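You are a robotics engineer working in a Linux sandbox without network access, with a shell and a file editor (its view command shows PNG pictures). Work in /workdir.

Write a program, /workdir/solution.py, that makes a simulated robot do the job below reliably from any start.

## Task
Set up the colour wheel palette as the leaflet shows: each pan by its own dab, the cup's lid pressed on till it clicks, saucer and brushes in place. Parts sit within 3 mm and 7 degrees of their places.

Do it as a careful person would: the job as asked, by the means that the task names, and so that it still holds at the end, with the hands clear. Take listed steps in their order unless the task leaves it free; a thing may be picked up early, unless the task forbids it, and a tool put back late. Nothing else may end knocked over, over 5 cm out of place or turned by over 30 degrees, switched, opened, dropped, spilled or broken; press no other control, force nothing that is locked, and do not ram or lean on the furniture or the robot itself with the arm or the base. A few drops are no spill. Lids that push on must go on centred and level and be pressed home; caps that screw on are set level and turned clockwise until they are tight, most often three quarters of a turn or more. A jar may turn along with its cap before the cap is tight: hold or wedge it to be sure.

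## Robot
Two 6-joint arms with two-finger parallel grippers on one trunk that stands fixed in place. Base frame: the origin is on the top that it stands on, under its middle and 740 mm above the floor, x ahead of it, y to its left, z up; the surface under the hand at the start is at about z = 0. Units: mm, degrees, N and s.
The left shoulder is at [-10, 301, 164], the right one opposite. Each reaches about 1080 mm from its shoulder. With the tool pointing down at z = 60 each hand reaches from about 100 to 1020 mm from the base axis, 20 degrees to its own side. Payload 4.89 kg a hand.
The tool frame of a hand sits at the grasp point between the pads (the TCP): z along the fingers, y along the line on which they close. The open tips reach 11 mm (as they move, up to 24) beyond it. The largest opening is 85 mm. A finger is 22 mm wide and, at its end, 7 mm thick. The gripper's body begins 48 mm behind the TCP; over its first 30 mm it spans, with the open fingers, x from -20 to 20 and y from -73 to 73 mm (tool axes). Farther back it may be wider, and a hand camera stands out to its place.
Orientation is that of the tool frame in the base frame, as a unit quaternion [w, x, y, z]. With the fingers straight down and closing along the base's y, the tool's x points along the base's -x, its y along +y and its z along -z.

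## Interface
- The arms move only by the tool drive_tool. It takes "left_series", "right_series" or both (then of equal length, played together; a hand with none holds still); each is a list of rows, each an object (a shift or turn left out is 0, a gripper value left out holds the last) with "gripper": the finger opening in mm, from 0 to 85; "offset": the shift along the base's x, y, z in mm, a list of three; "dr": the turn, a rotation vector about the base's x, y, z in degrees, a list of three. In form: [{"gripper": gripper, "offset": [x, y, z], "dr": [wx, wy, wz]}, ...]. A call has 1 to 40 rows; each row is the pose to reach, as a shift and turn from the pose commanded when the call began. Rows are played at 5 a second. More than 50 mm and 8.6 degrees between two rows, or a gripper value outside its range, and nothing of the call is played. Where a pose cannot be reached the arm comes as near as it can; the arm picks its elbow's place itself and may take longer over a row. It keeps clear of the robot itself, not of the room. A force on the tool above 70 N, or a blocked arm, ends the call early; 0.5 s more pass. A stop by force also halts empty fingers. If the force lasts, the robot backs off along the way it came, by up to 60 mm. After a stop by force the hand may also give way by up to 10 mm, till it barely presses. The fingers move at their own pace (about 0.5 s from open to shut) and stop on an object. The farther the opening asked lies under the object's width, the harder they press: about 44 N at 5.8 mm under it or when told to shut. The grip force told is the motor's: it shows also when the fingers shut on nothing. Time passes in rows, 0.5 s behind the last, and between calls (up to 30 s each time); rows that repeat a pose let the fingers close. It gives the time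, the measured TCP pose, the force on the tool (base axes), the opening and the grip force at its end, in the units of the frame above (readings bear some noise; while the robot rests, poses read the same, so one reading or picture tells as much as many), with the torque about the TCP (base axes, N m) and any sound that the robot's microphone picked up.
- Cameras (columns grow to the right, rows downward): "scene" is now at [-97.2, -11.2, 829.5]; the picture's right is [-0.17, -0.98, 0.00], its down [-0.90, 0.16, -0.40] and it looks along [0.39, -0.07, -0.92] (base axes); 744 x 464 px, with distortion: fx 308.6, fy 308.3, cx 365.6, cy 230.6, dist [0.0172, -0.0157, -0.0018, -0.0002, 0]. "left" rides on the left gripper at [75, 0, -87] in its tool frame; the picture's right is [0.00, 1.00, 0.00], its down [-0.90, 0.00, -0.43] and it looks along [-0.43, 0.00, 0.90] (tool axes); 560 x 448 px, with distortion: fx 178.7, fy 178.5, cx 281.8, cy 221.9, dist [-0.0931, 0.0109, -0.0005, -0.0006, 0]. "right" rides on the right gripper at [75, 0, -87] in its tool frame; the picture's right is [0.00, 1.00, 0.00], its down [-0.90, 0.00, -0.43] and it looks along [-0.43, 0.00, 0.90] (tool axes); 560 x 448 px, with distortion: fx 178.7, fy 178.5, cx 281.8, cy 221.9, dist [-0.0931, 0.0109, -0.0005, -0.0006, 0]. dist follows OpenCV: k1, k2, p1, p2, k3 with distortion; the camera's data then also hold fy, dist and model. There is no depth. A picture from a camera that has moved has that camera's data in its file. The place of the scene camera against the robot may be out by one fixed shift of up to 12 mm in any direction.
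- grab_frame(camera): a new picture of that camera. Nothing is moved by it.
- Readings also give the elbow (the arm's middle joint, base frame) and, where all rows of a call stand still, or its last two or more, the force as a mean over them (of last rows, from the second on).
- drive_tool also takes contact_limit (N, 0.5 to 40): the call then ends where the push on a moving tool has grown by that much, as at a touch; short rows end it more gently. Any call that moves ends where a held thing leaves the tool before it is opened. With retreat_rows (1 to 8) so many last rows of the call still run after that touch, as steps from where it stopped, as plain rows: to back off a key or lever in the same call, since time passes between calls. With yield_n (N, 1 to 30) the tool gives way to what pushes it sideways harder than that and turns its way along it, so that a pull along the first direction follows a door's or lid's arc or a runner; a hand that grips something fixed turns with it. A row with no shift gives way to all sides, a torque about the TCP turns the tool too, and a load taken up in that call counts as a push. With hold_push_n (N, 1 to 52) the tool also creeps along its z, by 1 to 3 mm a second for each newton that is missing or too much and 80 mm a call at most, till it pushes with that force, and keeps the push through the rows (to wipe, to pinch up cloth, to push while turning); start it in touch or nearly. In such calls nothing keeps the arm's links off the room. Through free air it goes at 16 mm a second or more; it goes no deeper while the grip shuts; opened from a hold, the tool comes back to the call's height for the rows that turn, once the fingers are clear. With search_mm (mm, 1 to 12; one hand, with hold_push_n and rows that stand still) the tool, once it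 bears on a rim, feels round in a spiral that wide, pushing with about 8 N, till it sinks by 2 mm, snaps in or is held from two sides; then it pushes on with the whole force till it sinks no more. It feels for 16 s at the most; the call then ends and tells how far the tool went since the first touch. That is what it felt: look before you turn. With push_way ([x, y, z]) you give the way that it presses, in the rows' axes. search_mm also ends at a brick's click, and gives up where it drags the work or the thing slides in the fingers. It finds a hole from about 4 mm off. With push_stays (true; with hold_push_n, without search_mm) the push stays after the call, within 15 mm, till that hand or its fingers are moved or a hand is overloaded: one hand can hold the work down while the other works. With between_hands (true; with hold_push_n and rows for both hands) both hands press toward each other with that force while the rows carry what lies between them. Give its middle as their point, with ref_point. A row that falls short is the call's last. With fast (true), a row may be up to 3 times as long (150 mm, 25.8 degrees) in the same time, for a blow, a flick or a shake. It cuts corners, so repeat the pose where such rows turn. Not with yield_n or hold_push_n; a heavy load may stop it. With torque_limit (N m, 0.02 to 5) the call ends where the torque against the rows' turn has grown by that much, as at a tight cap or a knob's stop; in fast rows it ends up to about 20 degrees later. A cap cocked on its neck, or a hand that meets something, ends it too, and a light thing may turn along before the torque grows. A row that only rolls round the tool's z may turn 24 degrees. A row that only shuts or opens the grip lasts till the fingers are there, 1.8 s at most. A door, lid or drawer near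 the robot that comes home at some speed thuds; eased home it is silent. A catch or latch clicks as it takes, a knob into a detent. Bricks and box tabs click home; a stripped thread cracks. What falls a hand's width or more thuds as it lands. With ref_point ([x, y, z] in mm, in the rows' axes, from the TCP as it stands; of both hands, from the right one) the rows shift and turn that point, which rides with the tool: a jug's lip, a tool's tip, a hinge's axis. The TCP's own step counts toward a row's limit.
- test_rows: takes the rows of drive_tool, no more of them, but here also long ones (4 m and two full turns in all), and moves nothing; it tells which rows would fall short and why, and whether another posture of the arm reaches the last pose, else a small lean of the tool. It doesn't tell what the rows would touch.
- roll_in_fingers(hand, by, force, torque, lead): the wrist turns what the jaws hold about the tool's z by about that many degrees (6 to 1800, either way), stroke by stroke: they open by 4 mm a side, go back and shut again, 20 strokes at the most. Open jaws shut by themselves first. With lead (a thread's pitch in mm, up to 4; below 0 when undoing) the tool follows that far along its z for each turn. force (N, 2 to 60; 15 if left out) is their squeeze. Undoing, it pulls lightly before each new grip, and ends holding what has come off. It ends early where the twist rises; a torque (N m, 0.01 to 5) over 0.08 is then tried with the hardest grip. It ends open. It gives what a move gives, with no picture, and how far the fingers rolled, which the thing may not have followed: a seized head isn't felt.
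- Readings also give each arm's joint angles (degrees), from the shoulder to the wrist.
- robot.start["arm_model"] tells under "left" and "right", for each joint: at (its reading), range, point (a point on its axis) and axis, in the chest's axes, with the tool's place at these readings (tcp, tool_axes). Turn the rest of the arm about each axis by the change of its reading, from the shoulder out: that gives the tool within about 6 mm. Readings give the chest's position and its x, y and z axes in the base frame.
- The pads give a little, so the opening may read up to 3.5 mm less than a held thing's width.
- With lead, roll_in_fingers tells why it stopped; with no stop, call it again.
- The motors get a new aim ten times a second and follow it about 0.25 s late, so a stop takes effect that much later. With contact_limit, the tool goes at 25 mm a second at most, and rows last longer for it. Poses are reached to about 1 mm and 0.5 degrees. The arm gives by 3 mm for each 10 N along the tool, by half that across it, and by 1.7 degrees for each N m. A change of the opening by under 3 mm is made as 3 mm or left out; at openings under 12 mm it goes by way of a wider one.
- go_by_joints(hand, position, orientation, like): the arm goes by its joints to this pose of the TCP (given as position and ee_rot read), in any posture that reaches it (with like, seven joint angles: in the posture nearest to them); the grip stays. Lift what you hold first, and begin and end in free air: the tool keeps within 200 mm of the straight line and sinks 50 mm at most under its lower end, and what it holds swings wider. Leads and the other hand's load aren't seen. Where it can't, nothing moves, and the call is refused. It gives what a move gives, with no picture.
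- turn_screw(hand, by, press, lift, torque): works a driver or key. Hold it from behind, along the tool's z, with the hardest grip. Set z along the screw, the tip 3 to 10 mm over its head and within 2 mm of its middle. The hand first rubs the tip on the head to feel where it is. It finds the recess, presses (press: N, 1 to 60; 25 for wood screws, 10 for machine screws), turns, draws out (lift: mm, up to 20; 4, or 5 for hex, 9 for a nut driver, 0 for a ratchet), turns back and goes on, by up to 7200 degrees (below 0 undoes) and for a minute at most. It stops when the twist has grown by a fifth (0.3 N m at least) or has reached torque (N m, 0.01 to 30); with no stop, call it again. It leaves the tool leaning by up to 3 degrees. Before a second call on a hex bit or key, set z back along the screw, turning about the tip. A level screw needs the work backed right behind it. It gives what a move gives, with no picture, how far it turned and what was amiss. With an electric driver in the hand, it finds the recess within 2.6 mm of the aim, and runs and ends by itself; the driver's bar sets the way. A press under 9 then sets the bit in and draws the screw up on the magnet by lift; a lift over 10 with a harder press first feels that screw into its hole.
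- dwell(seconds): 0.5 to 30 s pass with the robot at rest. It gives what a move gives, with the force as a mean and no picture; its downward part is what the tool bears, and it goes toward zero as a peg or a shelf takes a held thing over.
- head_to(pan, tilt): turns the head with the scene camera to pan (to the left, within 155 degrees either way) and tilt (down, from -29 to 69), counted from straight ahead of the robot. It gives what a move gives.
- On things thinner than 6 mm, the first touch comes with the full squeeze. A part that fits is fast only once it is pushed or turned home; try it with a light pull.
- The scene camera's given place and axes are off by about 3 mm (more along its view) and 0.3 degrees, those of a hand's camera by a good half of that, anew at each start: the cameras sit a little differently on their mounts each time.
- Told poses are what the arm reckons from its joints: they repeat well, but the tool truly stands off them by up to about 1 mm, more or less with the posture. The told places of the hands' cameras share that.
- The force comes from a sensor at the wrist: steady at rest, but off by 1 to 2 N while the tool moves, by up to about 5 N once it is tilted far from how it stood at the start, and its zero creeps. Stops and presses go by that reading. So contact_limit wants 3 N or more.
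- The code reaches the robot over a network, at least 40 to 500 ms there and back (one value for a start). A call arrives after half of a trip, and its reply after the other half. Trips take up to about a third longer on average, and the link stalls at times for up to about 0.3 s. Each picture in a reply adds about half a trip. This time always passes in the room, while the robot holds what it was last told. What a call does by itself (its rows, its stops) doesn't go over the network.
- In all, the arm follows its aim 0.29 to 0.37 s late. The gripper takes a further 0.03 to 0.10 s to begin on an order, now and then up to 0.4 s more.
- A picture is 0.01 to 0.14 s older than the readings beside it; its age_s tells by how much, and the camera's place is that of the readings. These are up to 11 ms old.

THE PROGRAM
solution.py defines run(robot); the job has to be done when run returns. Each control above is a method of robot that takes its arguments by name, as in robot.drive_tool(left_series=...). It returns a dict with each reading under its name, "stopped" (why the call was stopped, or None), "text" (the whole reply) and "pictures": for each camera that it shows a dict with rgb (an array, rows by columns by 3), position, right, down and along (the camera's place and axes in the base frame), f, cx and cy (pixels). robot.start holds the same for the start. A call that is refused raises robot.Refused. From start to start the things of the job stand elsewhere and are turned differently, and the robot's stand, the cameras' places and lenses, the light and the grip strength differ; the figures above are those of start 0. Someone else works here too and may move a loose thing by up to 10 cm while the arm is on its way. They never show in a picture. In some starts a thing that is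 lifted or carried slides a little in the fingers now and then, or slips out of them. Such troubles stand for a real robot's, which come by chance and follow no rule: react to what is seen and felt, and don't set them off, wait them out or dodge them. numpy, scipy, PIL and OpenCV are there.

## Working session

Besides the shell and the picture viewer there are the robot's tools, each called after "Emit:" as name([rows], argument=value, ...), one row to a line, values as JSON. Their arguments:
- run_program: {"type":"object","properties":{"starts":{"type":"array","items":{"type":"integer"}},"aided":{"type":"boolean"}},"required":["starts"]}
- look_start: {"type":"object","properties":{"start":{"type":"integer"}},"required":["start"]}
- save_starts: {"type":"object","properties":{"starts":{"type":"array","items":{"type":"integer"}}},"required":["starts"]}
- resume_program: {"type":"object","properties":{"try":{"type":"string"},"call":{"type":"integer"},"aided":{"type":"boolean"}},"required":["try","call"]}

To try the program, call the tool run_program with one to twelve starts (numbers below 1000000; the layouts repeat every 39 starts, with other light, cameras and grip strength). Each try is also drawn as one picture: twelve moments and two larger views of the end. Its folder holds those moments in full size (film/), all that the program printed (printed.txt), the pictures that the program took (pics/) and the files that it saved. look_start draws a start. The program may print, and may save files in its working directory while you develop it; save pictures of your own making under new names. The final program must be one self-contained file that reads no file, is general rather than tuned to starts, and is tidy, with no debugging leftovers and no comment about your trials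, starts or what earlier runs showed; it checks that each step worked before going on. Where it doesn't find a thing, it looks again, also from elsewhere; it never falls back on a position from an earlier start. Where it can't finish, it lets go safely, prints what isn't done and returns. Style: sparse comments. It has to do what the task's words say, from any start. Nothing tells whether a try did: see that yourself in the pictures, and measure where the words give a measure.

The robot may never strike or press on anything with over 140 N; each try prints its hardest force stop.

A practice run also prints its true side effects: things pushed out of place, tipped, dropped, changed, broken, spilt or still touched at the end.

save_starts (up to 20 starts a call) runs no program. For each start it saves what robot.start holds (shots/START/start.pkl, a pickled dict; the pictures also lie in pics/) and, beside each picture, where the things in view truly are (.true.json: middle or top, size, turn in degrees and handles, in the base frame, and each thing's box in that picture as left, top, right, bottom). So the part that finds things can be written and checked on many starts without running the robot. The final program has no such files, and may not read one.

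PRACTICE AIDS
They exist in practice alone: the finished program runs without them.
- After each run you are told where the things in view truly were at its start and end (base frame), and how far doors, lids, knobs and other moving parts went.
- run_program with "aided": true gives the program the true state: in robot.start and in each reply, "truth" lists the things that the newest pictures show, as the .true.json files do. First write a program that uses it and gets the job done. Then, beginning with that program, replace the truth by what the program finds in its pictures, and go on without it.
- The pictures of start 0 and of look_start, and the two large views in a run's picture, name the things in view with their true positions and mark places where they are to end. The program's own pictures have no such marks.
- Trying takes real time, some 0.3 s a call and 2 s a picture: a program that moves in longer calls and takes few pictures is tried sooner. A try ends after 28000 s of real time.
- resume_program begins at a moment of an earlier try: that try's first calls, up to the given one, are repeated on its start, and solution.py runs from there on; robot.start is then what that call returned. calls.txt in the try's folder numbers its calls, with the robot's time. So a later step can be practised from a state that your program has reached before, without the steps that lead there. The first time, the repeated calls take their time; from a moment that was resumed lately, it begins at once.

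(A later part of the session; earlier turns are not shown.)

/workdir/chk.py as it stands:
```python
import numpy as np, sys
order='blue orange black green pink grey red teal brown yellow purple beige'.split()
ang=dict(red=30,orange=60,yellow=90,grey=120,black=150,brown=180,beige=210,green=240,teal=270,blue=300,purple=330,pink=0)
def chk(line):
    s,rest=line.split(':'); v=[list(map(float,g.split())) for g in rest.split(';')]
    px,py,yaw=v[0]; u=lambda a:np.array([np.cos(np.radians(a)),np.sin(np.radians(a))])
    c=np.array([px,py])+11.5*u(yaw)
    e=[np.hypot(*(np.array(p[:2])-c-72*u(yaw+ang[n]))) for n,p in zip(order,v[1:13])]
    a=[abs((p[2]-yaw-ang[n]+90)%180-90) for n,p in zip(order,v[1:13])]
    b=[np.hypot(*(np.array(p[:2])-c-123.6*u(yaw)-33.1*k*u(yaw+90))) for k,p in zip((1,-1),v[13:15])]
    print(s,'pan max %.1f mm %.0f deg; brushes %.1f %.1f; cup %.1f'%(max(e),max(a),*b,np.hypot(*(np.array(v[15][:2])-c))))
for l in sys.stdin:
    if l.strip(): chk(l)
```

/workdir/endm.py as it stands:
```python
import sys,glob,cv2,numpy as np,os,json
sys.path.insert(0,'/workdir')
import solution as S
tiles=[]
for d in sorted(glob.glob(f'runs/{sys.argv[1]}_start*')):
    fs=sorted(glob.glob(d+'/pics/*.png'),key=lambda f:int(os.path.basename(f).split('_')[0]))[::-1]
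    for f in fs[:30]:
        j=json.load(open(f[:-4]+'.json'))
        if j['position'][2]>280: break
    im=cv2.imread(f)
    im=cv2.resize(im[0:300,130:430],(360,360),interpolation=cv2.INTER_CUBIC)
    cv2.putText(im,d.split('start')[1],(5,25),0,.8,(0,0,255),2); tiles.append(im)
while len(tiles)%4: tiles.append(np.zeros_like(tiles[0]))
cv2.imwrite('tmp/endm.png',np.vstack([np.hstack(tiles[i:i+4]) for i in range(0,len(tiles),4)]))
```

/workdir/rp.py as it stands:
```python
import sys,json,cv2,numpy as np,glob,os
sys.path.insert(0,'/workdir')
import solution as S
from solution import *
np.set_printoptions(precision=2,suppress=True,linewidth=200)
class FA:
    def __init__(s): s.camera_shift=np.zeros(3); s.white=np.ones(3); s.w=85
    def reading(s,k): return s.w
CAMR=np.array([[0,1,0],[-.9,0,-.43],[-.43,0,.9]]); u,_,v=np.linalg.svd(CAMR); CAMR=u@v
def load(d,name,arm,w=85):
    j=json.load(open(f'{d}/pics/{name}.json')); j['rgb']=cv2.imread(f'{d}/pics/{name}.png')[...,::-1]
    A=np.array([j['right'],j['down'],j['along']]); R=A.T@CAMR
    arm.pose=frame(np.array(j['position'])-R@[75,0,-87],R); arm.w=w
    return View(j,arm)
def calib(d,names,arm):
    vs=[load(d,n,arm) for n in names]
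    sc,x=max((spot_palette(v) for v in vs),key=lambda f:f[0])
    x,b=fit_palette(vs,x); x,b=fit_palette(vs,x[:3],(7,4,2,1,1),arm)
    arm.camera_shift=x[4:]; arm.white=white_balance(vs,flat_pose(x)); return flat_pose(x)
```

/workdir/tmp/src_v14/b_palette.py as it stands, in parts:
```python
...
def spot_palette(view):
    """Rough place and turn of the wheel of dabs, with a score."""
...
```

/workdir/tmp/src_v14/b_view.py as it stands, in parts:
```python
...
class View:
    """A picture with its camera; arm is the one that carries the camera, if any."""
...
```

Emit:
run_program(starts=[46829,46833,50700,50703,50707,50711,50716,50720,50724,50729,50733,50737])

```text
start 46829: the program ran to its end; ended at 865 s after 620 calls; force stops 0; side effects: none; picture: runs/075_start46829/film.png
truly, at the start (base frame, mm): colour wheel palette middle [300.0, -27.0, 18.0], turned -95.0 degrees; blue paint pan middle [229.0, 393.0, 12.0], turned 3.0 degrees; orange paint pan middle [199.0, 294.0, 14.0], turned -79.0 degrees; black paint pan middle [217.0, 212.0, 14.0], turned 12.0 degrees; green paint pan middle [269.0, 319.0, 14.0], turned -170.0 degrees; pink paint pan middle [279.0, 253.0, 14.0], turned 51.0 degrees; grey paint pan middle [281.0, 190.0, 14.0], turned 62.0 degrees; red paint pan middle [179.0, -231.0, 13.0], turned -155.0 degrees; teal paint pan middle [171.0, -337.0, 11.0], turned -93.0 degrees; brown paint pan middle [181.0, -435.0, 12.0], turned -72.0 degrees; yellow paint pan middle [302.0, -250.0, 14.0], turned 71.0 degrees; purple paint pan middle [324.0, -308.0, 14.0], turned 75.0 degrees; beige paint pan middle [251.0, -437.0, 12.0], turned 115.0 degrees; wash brush middle [362.0, -332.0, 76.0], turned -90.0 degrees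; quill brush middle [362.0, -394.0, 76.0], turned -90.0 degrees; water cup middle [366.0, 194.0, 28.0], turned 179.0 degrees
truly, at the end (base frame, mm): colour wheel palette middle [299.0, -29.0, 18.0], turned -94.0 degrees; blue paint pan middle [233.0, -72.0, 17.0], turned -154.0 degrees; orange paint pan middle [357.0, -80.0, 17.0], turned 146.0 degrees; black paint pan middle [338.0, 19.0, 17.0], turned 56.0 degrees; green paint pan middle [238.0, 0.0, 17.0], turned 146.0 degrees; pink paint pan middle [292.0, -112.0, 17.0], turned -94.0 degrees; grey paint pan middle [362.0, -9.0, 17.0], turned 26.0 degrees; red paint pan middle [329.0, -105.0, 17.0], turned 116.0 degrees; teal paint pan middle [226.0, -36.0, 17.0], turned 176.0 degrees; brown paint pan middle [303.0, 31.0, 17.0], turned -94.0 degrees; yellow paint pan middle [370.0, -46.0, 17.0], turned -4.0 degrees; purple paint pan middle [257.0, -100.0, 17.0], turned 56.0 degrees; beige paint pan middle [266.0, 24.0, 17.0], turned 116.0 degrees; wash brush middle [322.0, -166.0, 79.0], turned -82.0 degrees; quill brush middle [256.0, -161.0, 79.0], turned -83.0 degrees; water cup middle [298.0, -40.0, 31.0], turned -176.0 degrees
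teal pan: it is not where it was
Everything is in its place.

start 46833: the program ran to its end; ended at 712 s after 583 calls; force stops 0; side effects: none; picture: runs/075_start46833/film.png
truly, at the start (base frame, mm): colour wheel palette middle [325.0, -136.0, 18.0], turned -89.0 degrees; blue paint pan middle [180.0, 293.0, 14.0], turned 121.0 degrees; orange paint pan middle [200.0, 242.0, 14.0], turned 89.0 degrees; black paint pan middle [204.0, 129.0, 14.0], turned 46.0 degrees; green paint pan middle [288.0, 290.0, 14.0], turned 173.0 degrees; pink paint pan middle [313.0, 258.0, 14.0], turned 148.0 degrees; grey paint pan middle [259.0, 141.0, 14.0], turned -4.0 degrees; red paint pan middle [182.0, -306.0, 12.0], turned 91.0 degrees; teal paint pan middle [217.0, -420.0, 14.0], turned -12.0 degrees; brown paint pan middle [195.0, -533.0, 12.0], turned 106.0 degrees; yellow paint pan middle [287.0, -352.0, 14.0], turned -8.0 degrees; purple paint pan middle [311.0, -418.0, 14.0], turned 23.0 degrees; beige paint pan middle [287.0, -488.0, 14.0], turned 11.0 degrees; wash brush middle [362.0, -432.0, 76.0], turned -90.0 degrees; quill brush middle [362.0, -494.0, 76.0], turned -90.0 degrees; water cup middle [324.0, 185.0, 28.0], turned 91.0 degrees
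truly, at the end (base frame, mm): colour wheel palette middle [324.0, -136.0, 18.0], turned -88.0 degrees; blue paint pan middle [263.0, -185.0, 17.0], turned -148.0 degrees; orange paint pan middle [388.0, -182.0, 17.0], turned -28.0 degrees; black paint pan middle [359.0, -84.0, 17.0], turned 62.0 degrees; green paint pan middle [262.0, -113.0, 17.0], turned 152.0 degrees; pink paint pan middle [326.0, -219.0, 17.0], turned -88.0 degrees; grey paint pan middle [385.0, -110.0, 17.0], turned 32.0 degrees; red paint pan middle [362.0, -210.0, 17.0], turned 122.0 degrees; teal paint pan middle [253.0, -150.0, 17.0], turned 1.0 degrees; brown paint pan middle [322.0, -76.0, 17.0], turned 92.0 degrees; yellow paint pan middle [397.0, -145.0, 17.0], turned 2.0 degrees; purple paint pan middle [291.0, -211.0, 17.0], turned 62.0 degrees; beige paint pan middle [287.0, -87.0, 17.0], turned -58.0 degrees; wash brush middle [361.0, -270.0, 79.0], turned -98.0 degrees; quill brush middle [295.0, -272.0, 79.0], turned -99.0 degrees; water cup middle [324.0, -149.0, 31.0], turned 82.0 degrees
beige pan: it is not where it was
beige pan: stopped in row 5 (right hand): the held thing left the tool; the commanded pose is now the measured one
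Everything is in its place.

start 50700: the program ran to its end; ended at 814 s after 571 calls; force stops 0; side effects: none; picture: runs/075_start50700/film.png
truly, at the start (base frame, mm): colour wheel palette middle [226.0, -9.0, 18.0], turned -1.0 degrees; blue paint pan middle [203.0, 404.0, 12.0], turned 172.0 degrees; orange paint pan middle [178.0, 287.0, 12.0], turned -69.0 degrees; black paint pan middle [188.0, 211.0, 14.0], turned -74.0 degrees; green paint pan middle [260.0, 332.0, 14.0], turned -49.0 degrees; pink paint pan middle [314.0, 292.0, 14.0], turned -154.0 degrees; grey paint pan middle [307.0, 163.0, 8.0], turned -5.0 degrees; red paint pan middle [215.0, -206.0, 11.0], turned 0.0 degrees; teal paint pan middle [171.0, -291.0, 11.0], turned -107.0 degrees; brown paint pan middle [187.0, -422.0, 14.0], turned -23.0 degrees; yellow paint pan middle [301.0, -208.0, 12.0], turned 101.0 degrees; purple paint pan middle [246.0, -331.0, 14.0], turned -68.0 degrees; beige paint pan middle [293.0, -437.0, 11.0], turned 168.0 degrees; wash brush middle [362.0, -332.0, 76.0], turned -90.0 degrees; quill brush middle [362.0, -394.0, 76.0], turned -90.0 degrees; water cup middle [412.0, 261.0, 27.0], turned -38.0 degrees
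truly, at the end (base frame, mm): colour wheel palette middle [227.0, -10.0, 18.0], turned 0.0 degrees; blue paint pan middle [275.0, -72.0, 17.0], turned 120.0 degrees; orange paint pan middle [274.0, 52.0, 17.0], turned -120.0 degrees; black paint pan middle [176.0, 26.0, 17.0], turned -30.0 degrees; green paint pan middle [203.0, -73.0, 17.0], turned -120.0 degrees; pink paint pan middle [310.0, -10.0, 17.0], turned -179.0 degrees; grey paint pan middle [202.0, 52.0, 17.0], turned -59.0 degrees; red paint pan middle [300.0, 26.0, 17.0], turned 30.0 degrees; teal paint pan middle [239.0, -82.0, 17.0], turned -89.0 degrees; brown paint pan middle [167.0, -10.0, 17.0], turned 0.0 degrees; yellow paint pan middle [238.0, 61.0, 17.0], turned 90.0 degrees; purple paint pan middle [301.0, -45.0, 17.0], turned -30.0 degrees; beige paint pan middle [176.0, -46.0, 17.0], turned -149.0 degrees; wash brush middle [362.0, 24.0, 79.0], turned -91.0 degrees; quill brush middle [363.0, -43.0, 79.0], turned -90.0 degrees; water cup middle [239.0, -10.0, 31.0], turned -34.0 degrees
Everything is in its place.

start 50703: the program ran to its end; ended at 780 s after 579 calls; force stops 0; side effects: none; picture: runs/075_start50703/film.png
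truly, at the start (base frame, mm): colour wheel palette middle [328.0, -28.0, 18.0], turned -91.0 degrees; blue paint pan middle [180.0, 338.0, 14.0], turned -143.0 degrees; orange paint pan middle [192.0, 254.0, 14.0], turned -139.0 degrees; black paint pan middle [236.0, 182.0, 14.0], turned 126.0 degrees; green paint pan middle [276.0, 374.0, 14.0], turned -56.0 degrees; pink paint pan middle [282.0, 282.0, 14.0], turned 4.0 degrees; grey paint pan middle [289.0, 214.0, 14.0], turned 9.0 degrees; red paint pan middle [185.0, -229.0, 14.0], turned -121.0 degrees; teal paint pan middle [214.0, -324.0, 14.0], turned -8.0 degrees; brown paint pan middle [219.0, -392.0, 14.0], turned 6.0 degrees; yellow paint pan middle [243.0, -277.0, 14.0], turned -10.0 degrees; purple paint pan middle [299.0, -329.0, 14.0], turned 76.0 degrees; beige paint pan middle [278.0, -430.0, 13.0], turned 100.0 degrees; wash brush middle [360.0, -327.0, 76.0], turned -86.0 degrees; quill brush middle [364.0, -389.0, 76.0], turned -86.0 degrees; water cup middle [365.0, 255.0, 28.0], turned -105.0 degrees
truly, at the end (base frame, mm): colour wheel palette middle [326.0, -33.0, 18.0], turned -89.0 degrees; blue paint pan middle [265.0, -81.0, 17.0], turned 31.0 degrees; orange paint pan middle [389.0, -80.0, 17.0], turned 151.0 degrees; black paint pan middle [362.0, 18.0, 17.0], turned 61.0 degrees; green paint pan middle [263.0, -10.0, 17.0], turned -29.0 degrees; pink paint pan middle [327.0, -116.0, 17.0], turned -89.0 degrees; grey paint pan middle [388.0, -8.0, 17.0], turned 31.0 degrees; red paint pan middle [363.0, -106.0, 17.0], turned -59.0 degrees; teal paint pan middle [254.0, -46.0, 17.0], turned -180.0 degrees; brown paint pan middle [326.0, 27.0, 17.0], turned -90.0 degrees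; yellow paint pan middle [398.0, -44.0, 17.0], turned 1.0 degrees; purple paint pan middle [291.0, -107.0, 17.0], turned 61.0 degrees; beige paint pan middle [289.0, 17.0, 17.0], turned 121.0 degrees; wash brush middle [361.0, -169.0, 79.0], turned -96.0 degrees; quill brush middle [295.0, -169.0, 79.0], turned -96.0 degrees; water cup middle [326.0, -45.0, 31.0], turned -115.0 degrees
Everything is in its place.

start 50707: the program ran to its end; ended at 895 s after 590 calls; force stops 0; side effects: none; picture: runs/075_start50707/film.png
truly, at the start (base frame, mm): colour wheel palette middle [302.0, -20.0, 18.0], turned -90.0 degrees; blue paint pan middle [207.0, 335.0, 14.0], turned 178.0 degrees; orange paint pan middle [247.0, 283.0, 14.0], turned 2.0 degrees; black paint pan middle [214.0, 223.0, 14.0], turned 9.0 degrees; green paint pan middle [292.0, 401.0, 12.0], turned -124.0 degrees; pink paint pan middle [332.0, 275.0, 14.0], turned 74.0 degrees; grey paint pan middle [284.0, 219.0, 14.0], turned 0.0 degrees; red paint pan middle [217.0, -252.0, 14.0], turned 1.0 degrees; brown paint pan middle [216.0, -419.0, 14.0], turned 19.0 degrees; yellow paint pan middle [308.0, -246.0, 14.0], turned 67.0 degrees; purple paint pan middle [240.0, -316.0, 14.0], turned 25.0 degrees; beige paint pan middle [287.0, -388.0, 14.0], turned 11.0 degrees; wash brush middle [362.0, -332.0, 76.0], turned -90.0 degrees; quill brush middle [362.0, -394.0, 76.0], turned -90.0 degrees; water cup middle [369.0, 184.0, 28.0], turned -57.0 degrees; glazed saucer middle [392.0, -220.0, 15.0], turned -66.0 degrees
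truly, at the end (base frame, mm): colour wheel palette middle [297.0, -18.0, 18.0], turned -89.0 degrees; blue paint pan middle [235.0, -67.0, 17.0], turned 31.0 degrees; orange paint pan middle [359.0, -65.0, 17.0], turned -29.0 degrees; black paint pan middle [332.0, 33.0, 17.0], turned -119.0 degrees; green paint pan middle [234.0, 5.0, 17.0], turned 151.0 degrees; pink paint pan middle [298.0, -102.0, 17.0], turned -89.0 degrees; grey paint pan middle [359.0, 7.0, 17.0], turned 31.0 degrees; red paint pan middle [333.0, -92.0, 17.0], turned 121.0 degrees; teal paint pan middle [225.0, -31.0, 17.0], turned 1.0 degrees; brown paint pan middle [296.0, 42.0, 17.0], turned -89.0 degrees; yellow paint pan middle [369.0, -29.0, 17.0], turned 1.0 degrees; purple paint pan middle [263.0, -93.0, 17.0], turned 61.0 degrees; beige paint pan middle [260.0, 32.0, 17.0], turned 121.0 degrees; wash brush middle [333.0, -153.0, 79.0], turned -100.0 degrees; quill brush middle [266.0, -154.0, 79.0], turned -99.0 degrees; water cup middle [296.0, -30.0, 31.0], turned -87.0 degrees
lid: it did not click
Everything is in its place.

start 50711: the program ran to its end; ended at 696 s after 544 calls; force stops 0; side effects: none; picture: runs/075_start50711/film.png
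truly, at the start (base frame, mm): colour wheel palette middle [318.0, -109.0, 18.0], turned -89.0 degrees; blue paint pan middle [207.0, 282.0, 14.0], turned 152.0 degrees; orange paint pan middle [215.0, 186.0, 14.0], turned 2.0 degrees; black paint pan middle [229.0, 102.0, 14.0], turned -67.0 degrees; green paint pan middle [266.0, 231.0, 14.0], turned 162.0 degrees; pink paint pan middle [285.0, 186.0, 14.0], turned -1.0 degrees; grey paint pan middle [285.0, 118.0, 14.0], turned 4.0 degrees; red paint pan middle [246.0, -305.0, 11.0], turned 170.0 degrees; teal paint pan middle [211.0, -449.0, 14.0], turned 112.0 degrees; brown paint pan middle [173.0, -509.0, 12.0], turned -14.0 degrees; yellow paint pan middle [287.0, -352.0, 14.0], turned -8.0 degrees; purple paint pan middle [301.0, -405.0, 14.0], turned -144.0 degrees; beige paint pan middle [326.0, -510.0, 14.0], turned -113.0 degrees; wash brush middle [362.0, -432.0, 76.0], turned -90.0 degrees; quill brush middle [362.0, -494.0, 76.0], turned -90.0 degrees; water cup middle [395.0, 170.0, 28.0], turned 46.0 degrees
truly, at the end (base frame, mm): colour wheel palette middle [317.0, -108.0, 18.0], turned -90.0 degrees; blue paint pan middle [255.0, -157.0, 17.0], turned -150.0 degrees; orange paint pan middle [380.0, -156.0, 17.0], turned -30.0 degrees; black paint pan middle [352.0, -57.0, 17.0], turned -121.0 degrees; green paint pan middle [254.0, -84.0, 17.0], turned 150.0 degrees; pink paint pan middle [318.0, -192.0, 17.0], turned -90.0 degrees; grey paint pan middle [379.0, -83.0, 17.0], turned 29.0 degrees; red paint pan middle [353.0, -182.0, 17.0], turned 120.0 degrees; teal paint pan middle [244.0, -120.0, 17.0], turned -179.0 degrees; brown paint pan middle [316.0, -47.0, 17.0], turned -89.0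 degrees; yellow paint pan middle [389.0, -119.0, 17.0], turned 0.0 degrees; purple paint pan middle [282.0, -183.0, 17.0], turned -120.0 degrees; beige paint pan middle [281.0, -57.0, 17.0], turned -60.0 degrees; wash brush middle [351.0, -244.0, 79.0], turned -100.0 degrees; quill brush middle [285.0, -243.0, 79.0], turned -100.0 degrees; water cup middle [316.0, -120.0, 31.0], turned 38.0 degrees
Everything is in its place.

start 50716: the program ran to its end; ended at 814 s after 554 calls; force stops 0; side effects: none; picture: runs/075_start50716/film.png
truly, at the start (base frame, mm): colour wheel palette middle [317.0, -104.0, 18.0], turned -91.0 degrees; blue paint pan middle [194.0, 230.0, 14.0], turned -32.0 degrees; orange paint pan middle [175.0, 179.0, 12.0], turned -168.0 degrees; black paint pan middle [203.0, 118.0, 14.0], turned -22.0 degrees; green paint pan middle [288.0, 260.0, 14.0], turned 58.0 degrees; pink paint pan middle [346.0, 163.0, 14.0], turned -169.0 degrees; grey paint pan middle [287.0, 112.0, 14.0], turned 4.0 degrees; red paint pan middle [179.0, -318.0, 13.0], turned 2.0 degrees; teal paint pan middle [217.0, -420.0, 14.0], turned -12.0 degrees; brown paint pan middle [237.0, -474.0, 14.0], turned 101.0 degrees; yellow paint pan middle [268.0, -336.0, 14.0], turned 97.0 degrees; purple paint pan middle [265.0, -414.0, 14.0], turned -85.0 degrees; beige paint pan middle [319.0, -475.0, 14.0], turned 148.0 degrees; wash brush middle [362.0, -432.0, 76.0], turned -90.0 degrees; quill brush middle [362.0, -494.0, 76.0], turned -90.0 degrees; water cup middle [385.0, 103.0, 28.0], turned -93.0 degrees
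truly, at the end (base frame, mm): colour wheel palette middle [254.0, -95.0, 18.0], turned -105.0 degrees; blue paint pan middle [182.0, -126.0, 17.0], turned -164.0 degrees; orange paint pan middle [302.0, -157.0, 17.0], turned -45.0 degrees; black paint pan middle [302.0, -55.0, 17.0], turned -135.0 degrees; green paint pan middle [200.0, -55.0, 17.0], turned 135.0 degrees; pink paint pan middle [233.0, -176.0, 17.0], turned -105.0 degrees; grey paint pan middle [320.0, -88.0, 17.0], turned 15.0 degrees; red paint pan middle [270.0, -175.0, 17.0], turned -75.0 degrees; teal paint pan middle [181.0, -88.0, 17.0], turned -14.0 degrees; brown paint pan middle [268.0, -37.0, 17.0], turned 75.0 degrees; yellow paint pan middle [321.0, -124.0, 17.0], turned 165.0 degrees; purple paint pan middle [200.0, -157.0, 17.0], turned -135.0 degrees; beige paint pan middle [232.0, -37.0, 17.0], turned -74.0 degrees; wash brush middle [251.0, -234.0, 79.0], turned -54.0 degrees; quill brush middle [188.0, -218.0, 79.0], turned -94.0 degrees; water cup middle [251.0, -107.0, 31.0], turned -98.0 degrees
Everything is in its place.

start 50720: the program ran to its end; ended at 767 s after 585 calls; force stops 0; side effects: none; picture: runs/075_start50720/film.png
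truly, at the start (base frame, mm): colour wheel palette middle [312.0, -1.0, 18.0], turned -88.0 degrees; blue paint pan middle [236.0, 374.0, 14.0], turned -129.0 degrees; orange paint pan middle [200.0, 268.0, 14.0], turned -102.0 degrees; black paint pan middle [202.0, 197.0, 14.0], turned 74.0 degrees; green paint pan middle [287.0, 348.0, 14.0], turned -13.0 degrees; pink paint pan middle [303.0, 293.0, 14.0], turned -123.0 degrees; grey paint pan middle [275.0, 222.0, 14.0], turned -45.0 degrees; red paint pan middle [199.0, -227.0, 14.0], turned 15.0 degrees; teal paint pan middle [188.0, -281.0, 14.0], turned -175.0 degrees; brown paint pan middle [213.0, -426.0, 11.0], turned -119.0 degrees; yellow paint pan middle [295.0, -211.0, 12.0], turned -13.0 degrees; purple paint pan middle [267.0, -330.0, 14.0], turned -78.0 degrees; beige paint pan middle [279.0, -419.0, 14.0], turned -74.0 degrees; wash brush middle [347.0, -356.0, 76.0], turned -107.0 degrees; quill brush middle [329.0, -416.0, 76.0], turned -107.0 degrees; water cup middle [378.0, 250.0, 28.0], turned -42.0 degrees
truly, at the end (base frame, mm): colour wheel palette middle [312.0, -2.0, 18.0], turned -87.0 degrees; blue paint pan middle [252.0, -52.0, 17.0], turned -147.0 degrees; orange paint pan middle [377.0, -46.0, 17.0], turned -27.0 degrees; black paint pan middle [346.0, 50.0, 17.0], turned -118.0 degrees; green paint pan middle [249.0, 20.0, 17.0], turned -27.0 degrees; pink paint pan middle [317.0, -85.0, 17.0], turned -87.0 degrees; grey paint pan middle [373.0, 25.0, 17.0], turned 33.0 degrees; red paint pan middle [352.0, -74.0, 17.0], turned 123.0 degrees; teal paint pan middle [241.0, -17.0, 17.0], turned -177.0 degrees; brown paint pan middle [310.0, 58.0, 17.0], turned 93.0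 degrees; yellow paint pan middle [385.0, -10.0, 17.0], turned 3.0 degrees; purple paint pan middle [280.0, -78.0, 17.0], turned -117.0 degrees; beige paint pan middle [274.0, 47.0, 17.0], turned -57.0 degrees; wash brush middle [352.0, -136.0, 79.0], turned -113.0 degrees; quill brush middle [286.0, -139.0, 79.0], turned -113.0 degrees; water cup middle [313.0, -15.0, 31.0], turned -52.0 degrees
Everything is in its place.

start 50724: the program ran to its end; ended at 772 s after 529 calls; force stops 0; side effects: none; picture: runs/075_start50724/film.png
truly, at the start (base frame, mm): colour wheel palette middle [274.0, 8.0, 18.0], turned -5.0 degrees; blue paint pan middle [186.0, 385.0, 12.0], turned -39.0 degrees; orange paint pan middle [177.0, 293.0, 14.0], turned 65.0 degrees; black paint pan middle [170.0, 215.0, 12.0], turned 93.0 degrees; green paint pan middle [315.0, 397.0, 8.0], turned -177.0 degrees; pink paint pan middle [267.0, 279.0, 14.0], turned 79.0 degrees; grey paint pan middle [297.0, 221.0, 14.0], turned 176.0 degrees; red paint pan middle [237.0, -226.0, 14.0], turned -6.0 degrees; brown paint pan middle [228.0, -415.0, 14.0], turned -170.0 degrees; yellow paint pan middle [283.0, -205.0, 13.0], turned -59.0 degrees; purple paint pan middle [288.0, -299.0, 14.0], turned -43.0 degrees; beige paint pan middle [294.0, -401.0, 14.0], turned -168.0 degrees; wash brush middle [374.0, -315.0, 76.0], turned -81.0 degrees; quill brush middle [383.0, -376.0, 76.0], turned -81.0 degrees; water cup middle [394.0, 221.0, 28.0], turned -37.0 degrees; glazed saucer middle [362.0, -236.0, 15.0], turned -81.0 degrees
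truly, at the end (base frame, mm): colour wheel palette middle [273.0, 9.0, 18.0], turned -5.0 degrees; blue paint pan middle [315.0, -57.0, 17.0], turned -65.0 degrees; orange paint pan middle [326.0, 67.0, 17.0], turned -125.0 degrees; black paint pan middle [226.0, 50.0, 17.0], turned 145.0 degrees; green paint pan middle [244.0, -52.0, 17.0], turned 56.0 degrees; pink paint pan middle [356.0, 2.0, 17.0], turned 175.0 degrees; grey paint pan middle [254.0, 73.0, 17.0], turned 115.0 degrees; red paint pan middle [350.0, 39.0, 17.0], turned 26.0 degrees; teal paint pan middle [278.0, -64.0, 17.0], turned -95.0 degrees; brown paint pan middle [213.0, 14.0, 17.0], turned 175.0 degrees; yellow paint pan middle [291.0, 80.0, 17.0], turned -94.0 degrees; purple paint pan middle [344.0, -33.0, 17.0], turned -34.0 degrees; beige paint pan middle [220.0, -23.0, 17.0], turned -155.0 degrees; wash brush middle [411.0, 32.0, 79.0], turned -85.0 degrees; quill brush middle [406.0, -35.0, 79.0], turned -87.0 degrees; water cup middle [284.0, 9.0, 31.0], turned -40.0 degrees
Everything is in its place.

start 50729: the program ran to its end; ended at 830 s after 608 calls; force stops 0; side effects: none; picture: runs/075_start50729/film.png
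truly, at the start (base frame, mm): colour wheel palette middle [300.0, -27.0, 18.0], turned -95.0 degrees; blue paint pan middle [229.0, 393.0, 12.0], turned 3.0 degrees; orange paint pan middle [199.0, 294.0, 14.0], turned -79.0 degrees; black paint pan middle [217.0, 212.0, 14.0], turned 12.0 degrees; green paint pan middle [269.0, 319.0, 14.0], turned -170.0 degrees; pink paint pan middle [279.0, 253.0, 14.0], turned 51.0 degrees; grey paint pan middle [281.0, 190.0, 14.0], turned 62.0 degrees; red paint pan middle [179.0, -231.0, 13.0], turned -155.0 degrees; teal paint pan middle [171.0, -337.0, 11.0], turned -93.0 degrees; brown paint pan middle [181.0, -435.0, 12.0], turned -72.0 degrees; yellow paint pan middle [302.0, -250.0, 14.0], turned 71.0 degrees; purple paint pan middle [324.0, -308.0, 14.0], turned 75.0 degrees; beige paint pan middle [251.0, -437.0, 12.0], turned 115.0 degrees; wash brush middle [362.0, -332.0, 76.0], turned -90.0 degrees; quill brush middle [362.0, -394.0, 76.0], turned -90.0 degrees; water cup middle [366.0, 194.0, 28.0], turned 179.0 degrees
truly, at the end (base frame, mm): colour wheel palette middle [298.0, -27.0, 18.0], turned -94.0 degrees; blue paint pan middle [233.0, -70.0, 17.0], turned -154.0 degrees; orange paint pan middle [357.0, -79.0, 17.0], turned -34.0 degrees; black paint pan middle [338.0, 21.0, 17.0], turned 56.0 degrees; green paint pan middle [237.0, 1.0, 17.0], turned 147.0 degrees; pink paint pan middle [292.0, -110.0, 17.0], turned 86.0 degrees; grey paint pan middle [361.0, -7.0, 17.0], turned 26.0 degrees; red paint pan middle [328.0, -103.0, 17.0], turned 116.0 degrees; teal paint pan middle [225.0, -34.0, 17.0], turned 176.0 degrees; brown paint pan middle [302.0, 33.0, 17.0], turned -93.0 degrees; yellow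 paint pan middle [369.0, -44.0, 17.0], turned -4.0 degrees; purple paint pan middle [257.0, -98.0, 17.0], turned 56.0 degrees; beige paint pan middle [266.0, 26.0, 17.0], turned 116.0 degrees; wash brush middle [321.0, -164.0, 79.0], turned -85.0 degrees; quill brush middle [256.0, -160.0, 79.0], turned -84.0 degrees; water cup middle [297.0, -38.0, 31.0], turned -178.0 degrees
brown pan: the grip missed (37.2 mm)
Everything is in its place.

start 50733: the program ran to its end; ended at 888 s after 540 calls; force stops 0; side effects: none; picture: runs/075_start50733/film.png
truly, at the start (base frame, mm): colour wheel palette middle [325.0, -136.0, 18.0], turned -89.0 degrees; blue paint pan middle [180.0, 293.0, 14.0], turned 121.0 degrees; orange paint pan middle [200.0, 242.0, 14.0], turned 89.0 degrees; black paint pan middle [204.0, 129.0, 14.0], turned 46.0 degrees; green paint pan middle [288.0, 290.0, 14.0], turned 173.0 degrees; pink paint pan middle [313.0, 258.0, 14.0], turned 148.0 degrees; grey paint pan middle [259.0, 141.0, 14.0], turned -4.0 degrees; red paint pan middle [182.0, -306.0, 12.0], turned 91.0 degrees; teal paint pan middle [217.0, -420.0, 14.0], turned -12.0 degrees; brown paint pan middle [195.0, -533.0, 12.0], turned 106.0 degrees; yellow paint pan middle [287.0, -352.0, 14.0], turned -8.0 degrees; purple paint pan middle [311.0, -418.0, 14.0], turned 23.0 degrees; beige paint pan middle [287.0, -488.0, 14.0], turned 11.0 degrees; wash brush middle [362.0, -432.0, 76.0], turned -90.0 degrees; quill brush middle [362.0, -494.0, 76.0], turned -90.0 degrees; water cup middle [324.0, 185.0, 28.0], turned 91.0 degrees
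truly, at the end (base frame, mm): colour wheel palette middle [324.0, -136.0, 18.0], turned -89.0 degrees; blue paint pan middle [263.0, -185.0, 17.0], turned -149.0 degrees; orange paint pan middle [387.0, -183.0, 17.0], turned -30.0 degrees; black paint pan middle [360.0, -85.0, 17.0], turned 61.0 degrees; green paint pan middle [262.0, -112.0, 17.0], turned 151.0 degrees; pink paint pan middle [325.0, -220.0, 17.0], turned -89.0 degrees; grey paint pan middle [386.0, -112.0, 17.0], turned 31.0 degrees; red paint pan middle [361.0, -210.0, 17.0], turned 121.0 degrees; teal paint pan middle [253.0, -149.0, 17.0], turned 0.0 degrees; brown paint pan middle [323.0, -76.0, 17.0], turned 91.0 degrees; yellow paint pan middle [396.0, -148.0, 17.0], turned 1.0 degrees; purple paint pan middle [289.0, -211.0, 17.0], turned 61.0 degrees; beige paint pan middle [288.0, -86.0, 17.0], turned 121.0 degrees; wash brush middle [359.0, -271.0, 79.0], turned -100.0 degrees; quill brush middle [293.0, -272.0, 79.0], turned -99.0 degrees; water cup middle [324.0, -148.0, 31.0], turned 61.0 degrees
Everything is in its place.

start 50737: the program ran to its end; ended at 815 s after 608 calls; force stops 0; side effects: none; picture: runs/075_start50737/film.png
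truly, at the start (base frame, mm): colour wheel palette middle [235.0, -29.0, 18.0], turned -2.0 degrees; blue paint pan middle [198.0, 311.0, 14.0], turned 13.0 degrees; orange paint pan middle [205.0, 255.0, 14.0], turned 90.0 degrees; black paint pan middle [226.0, 178.0, 14.0], turned 24.0 degrees; green paint pan middle [207.0, 363.0, 12.0], turned -11.0 degrees; pink paint pan middle [281.0, 259.0, 14.0], turned 10.0 degrees; grey paint pan middle [296.0, 219.0, 14.0], turned 1.0 degrees; red paint pan middle [234.0, -207.0, 8.0], turned 178.0 degrees; teal paint pan middle [237.0, -302.0, 14.0], turned -98.0 degrees; brown paint pan middle [226.0, -399.0, 14.0], turned 50.0 degrees; yellow paint pan middle [294.0, -262.0, 14.0], turned -12.0 degrees; purple paint pan middle [296.0, -309.0, 14.0], turned -154.0 degrees; beige paint pan middle [285.0, -397.0, 14.0], turned 7.0 degrees; wash brush middle [363.0, -346.0, 76.0], turned -94.0 degrees; quill brush middle [359.0, -408.0, 76.0], turned -94.0 degrees; water cup middle [398.0, 220.0, 28.0], turned 82.0 degrees
truly, at the end (base frame, mm): colour wheel palette middle [233.0, -30.0, 18.0], turned -3.0 degrees; blue paint pan middle [278.0, -94.0, 17.0], turned -63.0 degrees; orange paint pan middle [284.0, 30.0, 17.0], turned 58.0 degrees; black paint pan middle [184.0, 9.0, 17.0], turned -33.0 degrees; green paint pan middle [206.0, -91.0, 17.0], turned -123.0 degrees; pink paint pan middle [317.0, -33.0, 17.0], turned -2.0 degrees; grey paint pan middle [212.0, 34.0, 17.0], turned -63.0 degrees; red paint pan middle [309.0, 3.0, 17.0], turned -152.0 degrees; teal paint pan middle [242.0, -102.0, 17.0], turned -93.0 degrees; brown paint pan middle [173.0, -27.0, 17.0], turned -3.0 degrees; yellow paint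 pan middle [248.0, 41.0, 17.0], turned 88.0 degrees; purple paint pan middle [306.0, -69.0, 17.0], turned 147.0 degrees; beige paint pan middle [181.0, -64.0, 17.0], turned 27.0 degrees; wash brush middle [371.0, -3.0, 79.0], turned -98.0 degrees; quill brush middle [367.0, -69.0, 79.0], turned -97.0 degrees; water cup middle [245.0, -29.0, 31.0], turned 79.0 degrees
purple pan: stopped in row 7 (right hand): the held thing left the tool; the commanded pose is now the measured one
Everything is in its place.
```

```bash
cd /workdir && python3 chk.py <<'E'
46829: 299 -29 -94;233 -72 -154;357 -80 146;338 19 56;238 0 146;292 -112 -94;362 -9 26;329 -105 116;226 -36 176;303 31 -94;370 -46 -4;257 -100 56;266 24 116;322 -166;256 -161;298 -40
46833: 324 -136 -88;263 -185 -148;388 -182 -28;359 -84 62;262 -113 152;326 -219 -88;385 -110 32;362 -210 122;253 -150 1;322 -76 92;397 -145 2;291 -211 62;287 -87 -58;361 -270;295 -272;324 -149
50700: 227 -10 0;275 -72 120;274 52 -120;176 26 -30;203 -73 -120;310 -10 -179;202 52 -59;300 26 30;239 -82 -89;167 -10 0;238 61 90;301 -45 -30;176 -46 -149;362 24;363 -43;239 -10
50703: 326 -33 -89;265 -81 31;389 -80 151;362 18 61;263 -10 -29;327 -116 -89;388 -8 31;363 -106 -59;254 -46 -180;326 27 -90;398 -44 1;291 -107 61;289 17 121;361 -169;295 -169;326 -45
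50707: 297 -18 -89;235 -67 31;359 -65 -29;332 33 -119;234 5 151;298 -102 -89;359 7 31;333 -92 121;225 -31 1;296 42 -89;369 -29 1;263 -93 61;260 32 121;333 -153;266 -154;296 -30
50711: 317 -108 -90;255 -157 -150;380 -156 -30;352 -57 -121;254 -84 150;318 -192 -90;379 -83 29;353 -182 120;244 -120 -179;316 -47 -89;389 -119 0;282 -183 -120;281 -57 -60;351 -244;285 -243;316 -120
50716: 254 -95 -105;182 -126 -164;302 -157 -45;302 -55 -135;200 -55 135;233 -176 -105;320 -88 15;270 -175 -75;181 -88 -14;268 -37 75;321 -124 165;200 -157 -135;232 -37 -74;251 -234;188 -218;251 -107
50720: 312 -2 -87;252 -52 -147;377 -46 -27;346 50 -118;249 20 -27;317 -85 -87;373 25 33;352 -74 123;241 -17 -177;310 58 93;385 -10 3;280 -78 -117;274 47 -57;352 -136;286 -139;313 -15
50724: 273 9 -5;315 -57 -65;326 67 -125;226 50 145;244 -52 56;356 2 175;254 73 115;350 39 26;278 -64 -95;213 14 175;291 80 -94;344 -33 -34;220 -23 -155;411 32;406 -35;284 9
50729: 298 -27 -94;233 -70 -154;357 -79 -34;338 21 56;237 1 147;292 -110 86;361 -7 26;328 -103 116;225 -34 176;302 33 -93;369 -44 -4;257 -98 56;266 26 116;321 -164;256 -160;297 -38
50733: 324 -136 -89;263 -185 -149;387 -183 -30;360 -85 61;262 -112 151;325 -220 -89;386 -112 31;361 -210 121;253 -149 0;323 -76 91;396 -148 1;289 -211 61;288 -86 121;359 -271;293 -272;324 -148
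50737: 233 -30 -3;278 -94 -63;284 30 58;184 9 -33;206 -91 -123;317 -33 -2;212 34 -63;309 3 -152;242 -102 -93;173 -27 -3;248 41 88;306 -69 147;181 -64 27;371 -3;367 -69;245 -29
E
python3 endm.py 075; for d in runs/075_*; do echo $d $(grep -ciE 'snap|click' $d/calls.txt) $(ls $d | tr '\n' ' '); done; cat story.py; head -5 runs/075_start50716/calls.txt
```

```text
46829 pan max 1.2 mm 0 deg; brushes 0.6 0.7; cup 0.5
46833 pan max 1.6 mm 1 deg; brushes 0.8 0.7; cup 1.6
50700 pan max 1.1 mm 1 deg; brushes 0.9 0.9; cup 0.5
50703 pan max 1.2 mm 1 deg; brushes 1.6 0.4; cup 0.5
50707 pan max 1.5 mm 0 deg; brushes 0.7 0.4; cup 1.3
50711 pan max 1.5 mm 1 deg; brushes 1.3 1.1; cup 1.1
50716 pan max 1.7 mm 1 deg; brushes 0.1 1.4; cup 0.9
50720 pan max 1.2 mm 1 deg; brushes 0.8 0.4; cup 1.6
50724 pan max 1.3 mm 1 deg; brushes 1.9 1.5; cup 1.1
50729 pan max 0.9 mm 1 deg; brushes 0.6 0.7; cup 0.5
50733 pan max 1.8 mm 1 deg; brushes 0.7 0.4; cup 0.5
50737 pan max 1.5 mm 1 deg; brushes 1.7 1.4; cup 1.7
runs/075_start46829 0 calls.txt film film.png pics printed.txt solution.py
runs/075_start46833 0 calls.txt film film.png pics printed.txt solution.py
runs/075_start50700 0 calls.txt film film.png pics printed.txt solution.py
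runs/075_start50703 0 calls.txt film film.png pics printed.txt solution.py
runs/075_start50707 0 calls.txt film film.png pics printed.txt solution.py
runs/075_start50711 0 calls.txt film film.png pics printed.txt solution.py
runs/075_start50716 0 calls.txt film film.png pics printed.txt solution.py
runs/075_start50720 0 calls.txt film film.png pics printed.txt solution.py
runs/075_start50724 0 calls.txt film film.png pics printed.txt solution.py
runs/075_start50729 0 calls.txt film film.png pics printed.txt solution.py
runs/075_start50733 0 calls.txt film film.png pics printed.txt solution.py
runs/075_start50737 0 calls.txt film film.png pics printed.txt solution.py
import sys,glob,os,json,cv2,numpy as np
d=sys.argv[1]; a,b=int(sys.argv[2]),int(sys.argv[3]); cols=int(sys.argv[4]) if len(sys.argv)>4 else 8
fs=sorted([os.path.basename(f)[:-4] for f in glob.glob(d+'/pics/*.png')],key=lambda f:int(f.split('_')[0]))[3:]
calls=[l.split() for l in open(d+'/calls.txt')]; g=[c for c in calls if c[3]=='grab_frame']
w=1400//cols; ims=[]
for k,(f,c) in enumerate(zip(fs,g)):
    if a<=int(c[0])<=b:
        im=cv2.resize(cv2.imread(f'{d}/pics/{f}.png')[60:330,130:430],(w,w*9//10),interpolation=cv2.INTER_AREA)
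        cv2.putText(im,f'{c[0]}{f.split("_")[1][0]} p{f.split("_")[0]}',(2,14),0,.5,(0,0,255),2); ims.append(im)
while len(ims)%cols: ims.append(ims[0]*0)
cv2.imwrite('tmp/m.png',np.vstack([np.hstack(ims[i:i+cols]) for i in range(0,len(ims),cols)]))
1 1.5 s drive_tool
2 1.7 s test_rows
3 5.2 s drive_tool
4 5.3 s test_rows
5 7.6 s drive_tool
```

View /workdir/tmp/endm.png

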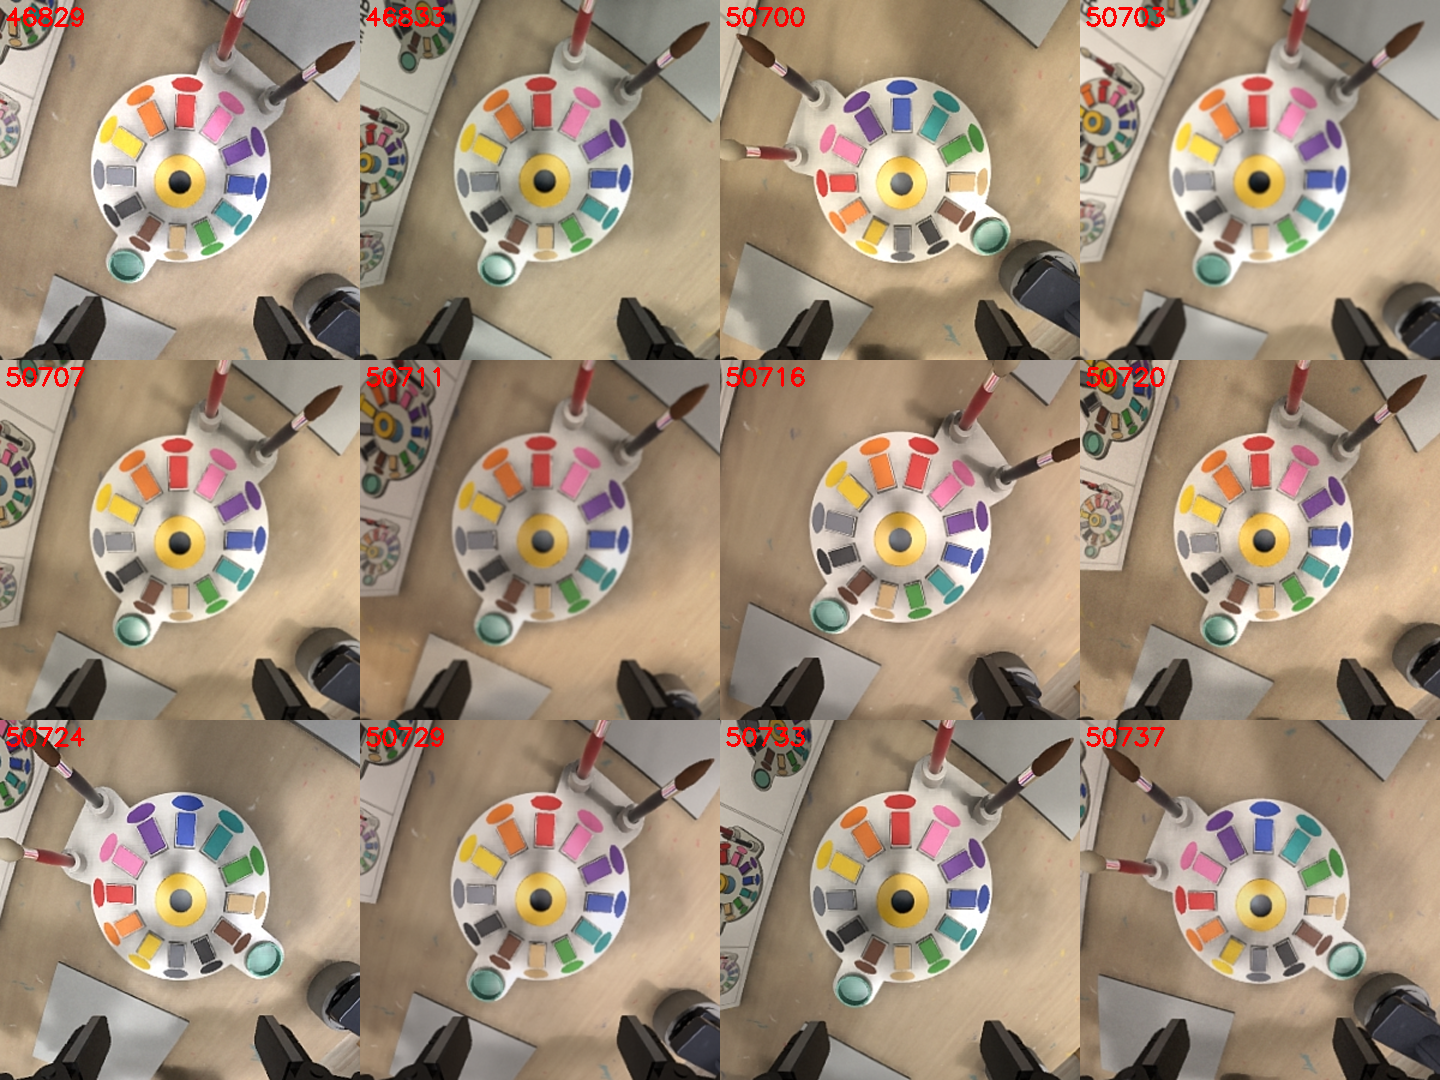

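View /workdir/runs/075_start50716/film.png

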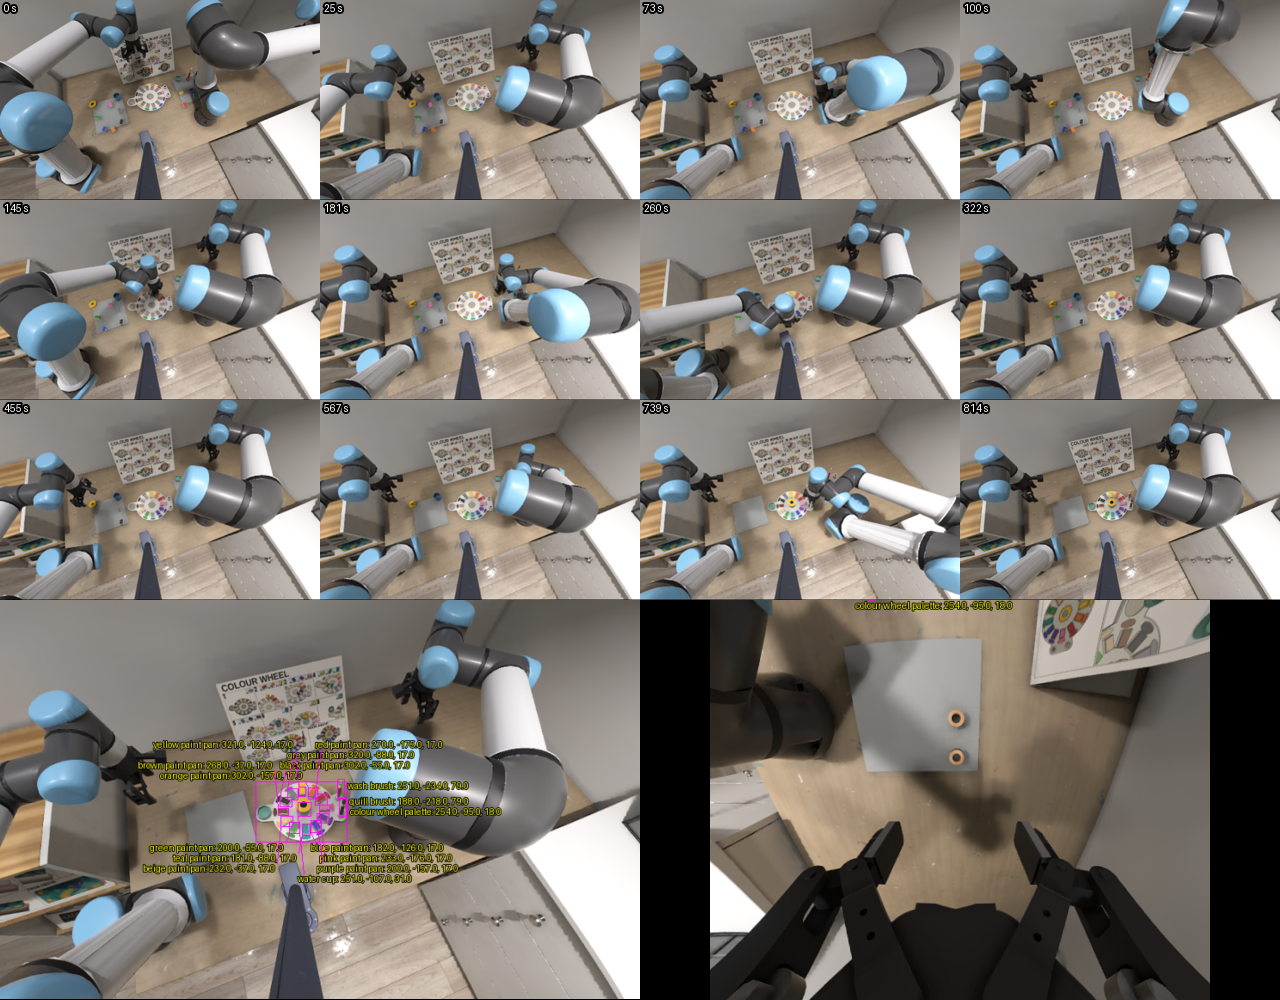

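```bash
cd /workdir && cat > t_w.py <<'E'
from rp import *
import warnings; warnings.simplefilter('ignore')
d='runs/075_start50716'
fs=sorted([os.path.basename(f)[:-4] for f in glob.glob(d+'/pics/*.png')],key=lambda f:int(f.split('_')[0]))
for f in fs[:12]:
    j=json.load(open(f'{d}/pics/{f}.json'))
    pic=dict(j); pic['rgb']=cv2.imread(f'{d}/pics/{f}.png')[...,::-1]
    pic.setdefault('f',j.get('fx'))
    print(f,np.round(j['position']),spot_palette(View(pic)))
E
python3 t_w.py; head -30 runs/075_start50716/calls.txt | tr '\n' ';'; echo; wc -l runs/075_start50707/calls.txt; python3 story.py runs/075_start50707 410 520 8
```

```text
000_scene [-97. -23. 832.] (np.float32(0.9756124), array([ 318., -114.,  268.]))
000_left [391. -90. 339.] (np.float32(0.9744235), array([ 318., -114.,  268.]))
000_right [  74. -792.  432.] (np.float32(0.3910127), array([ 456., -291.,  212.]))
007_left [300. 137. 308.] (np.float32(0.9849956), array([ 318., -117.,  268.]))
011_left [ 310. -126.  213.] (np.float32(0.98392147), array([ 318., -114.,  268.]))
014_left [ 305. -107.  212.] (np.float32(0.985708), array([ 318., -114.,  268.]))
018_left [ 326. -100.  212.] (np.float32(0.9852685), array([ 318., -114.,  268.]))
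023_left [370. 212. 308.] (np.float32(0.34316546), array([426., 144., 168.]))
027_right [ 300. -364.  306.] (np.float32(0.976424), array([ 315., -117.,  268.]))
030_right [ 310. -102.  212.] (np.float32(0.98227715), array([ 315., -114.,  268.]))
034_right [ 305. -122.  211.] (np.float32(0.9799064), array([ 318., -120.,  268.]))
037_right [ 324. -127.  211.] (np.float32(0.9765136), array([ 321., -117.,  268.]))
1 1.5 s drive_tool;2 1.7 s test_rows;3 5.2 s drive_tool;4 5.3 s test_rows;5 7.6 s drive_tool;6 7.7 s grab_frame;7 8.0 s test_rows;8 10.8 s drive_tool;9 11.0 s grab_frame;10 11.3 s test_rows;11 14.7 s drive_tool;12 14.9 s grab_frame;13 15.2 s test_rows;14 18.8 s drive_tool;15 19.0 s grab_frame;16 19.4 s test_rows;17 24.9 s drive_tool;18 27.3 s drive_tool;19 27.5 s grab_frame;20 27.8 s test_rows;21 31.2 s drive_tool;22 31.4 s grab_frame;23 31.6 s test_rows;24 34.5 s drive_tool;25 34.7 s grab_frame;26 34.9 s test_rows;27 38.4 s drive_tool;28 38.5 s grab_frame;29 38.8 s test_rows;30 42.2 s drive_tool;
590 runs/075_start50707/calls.txt
```

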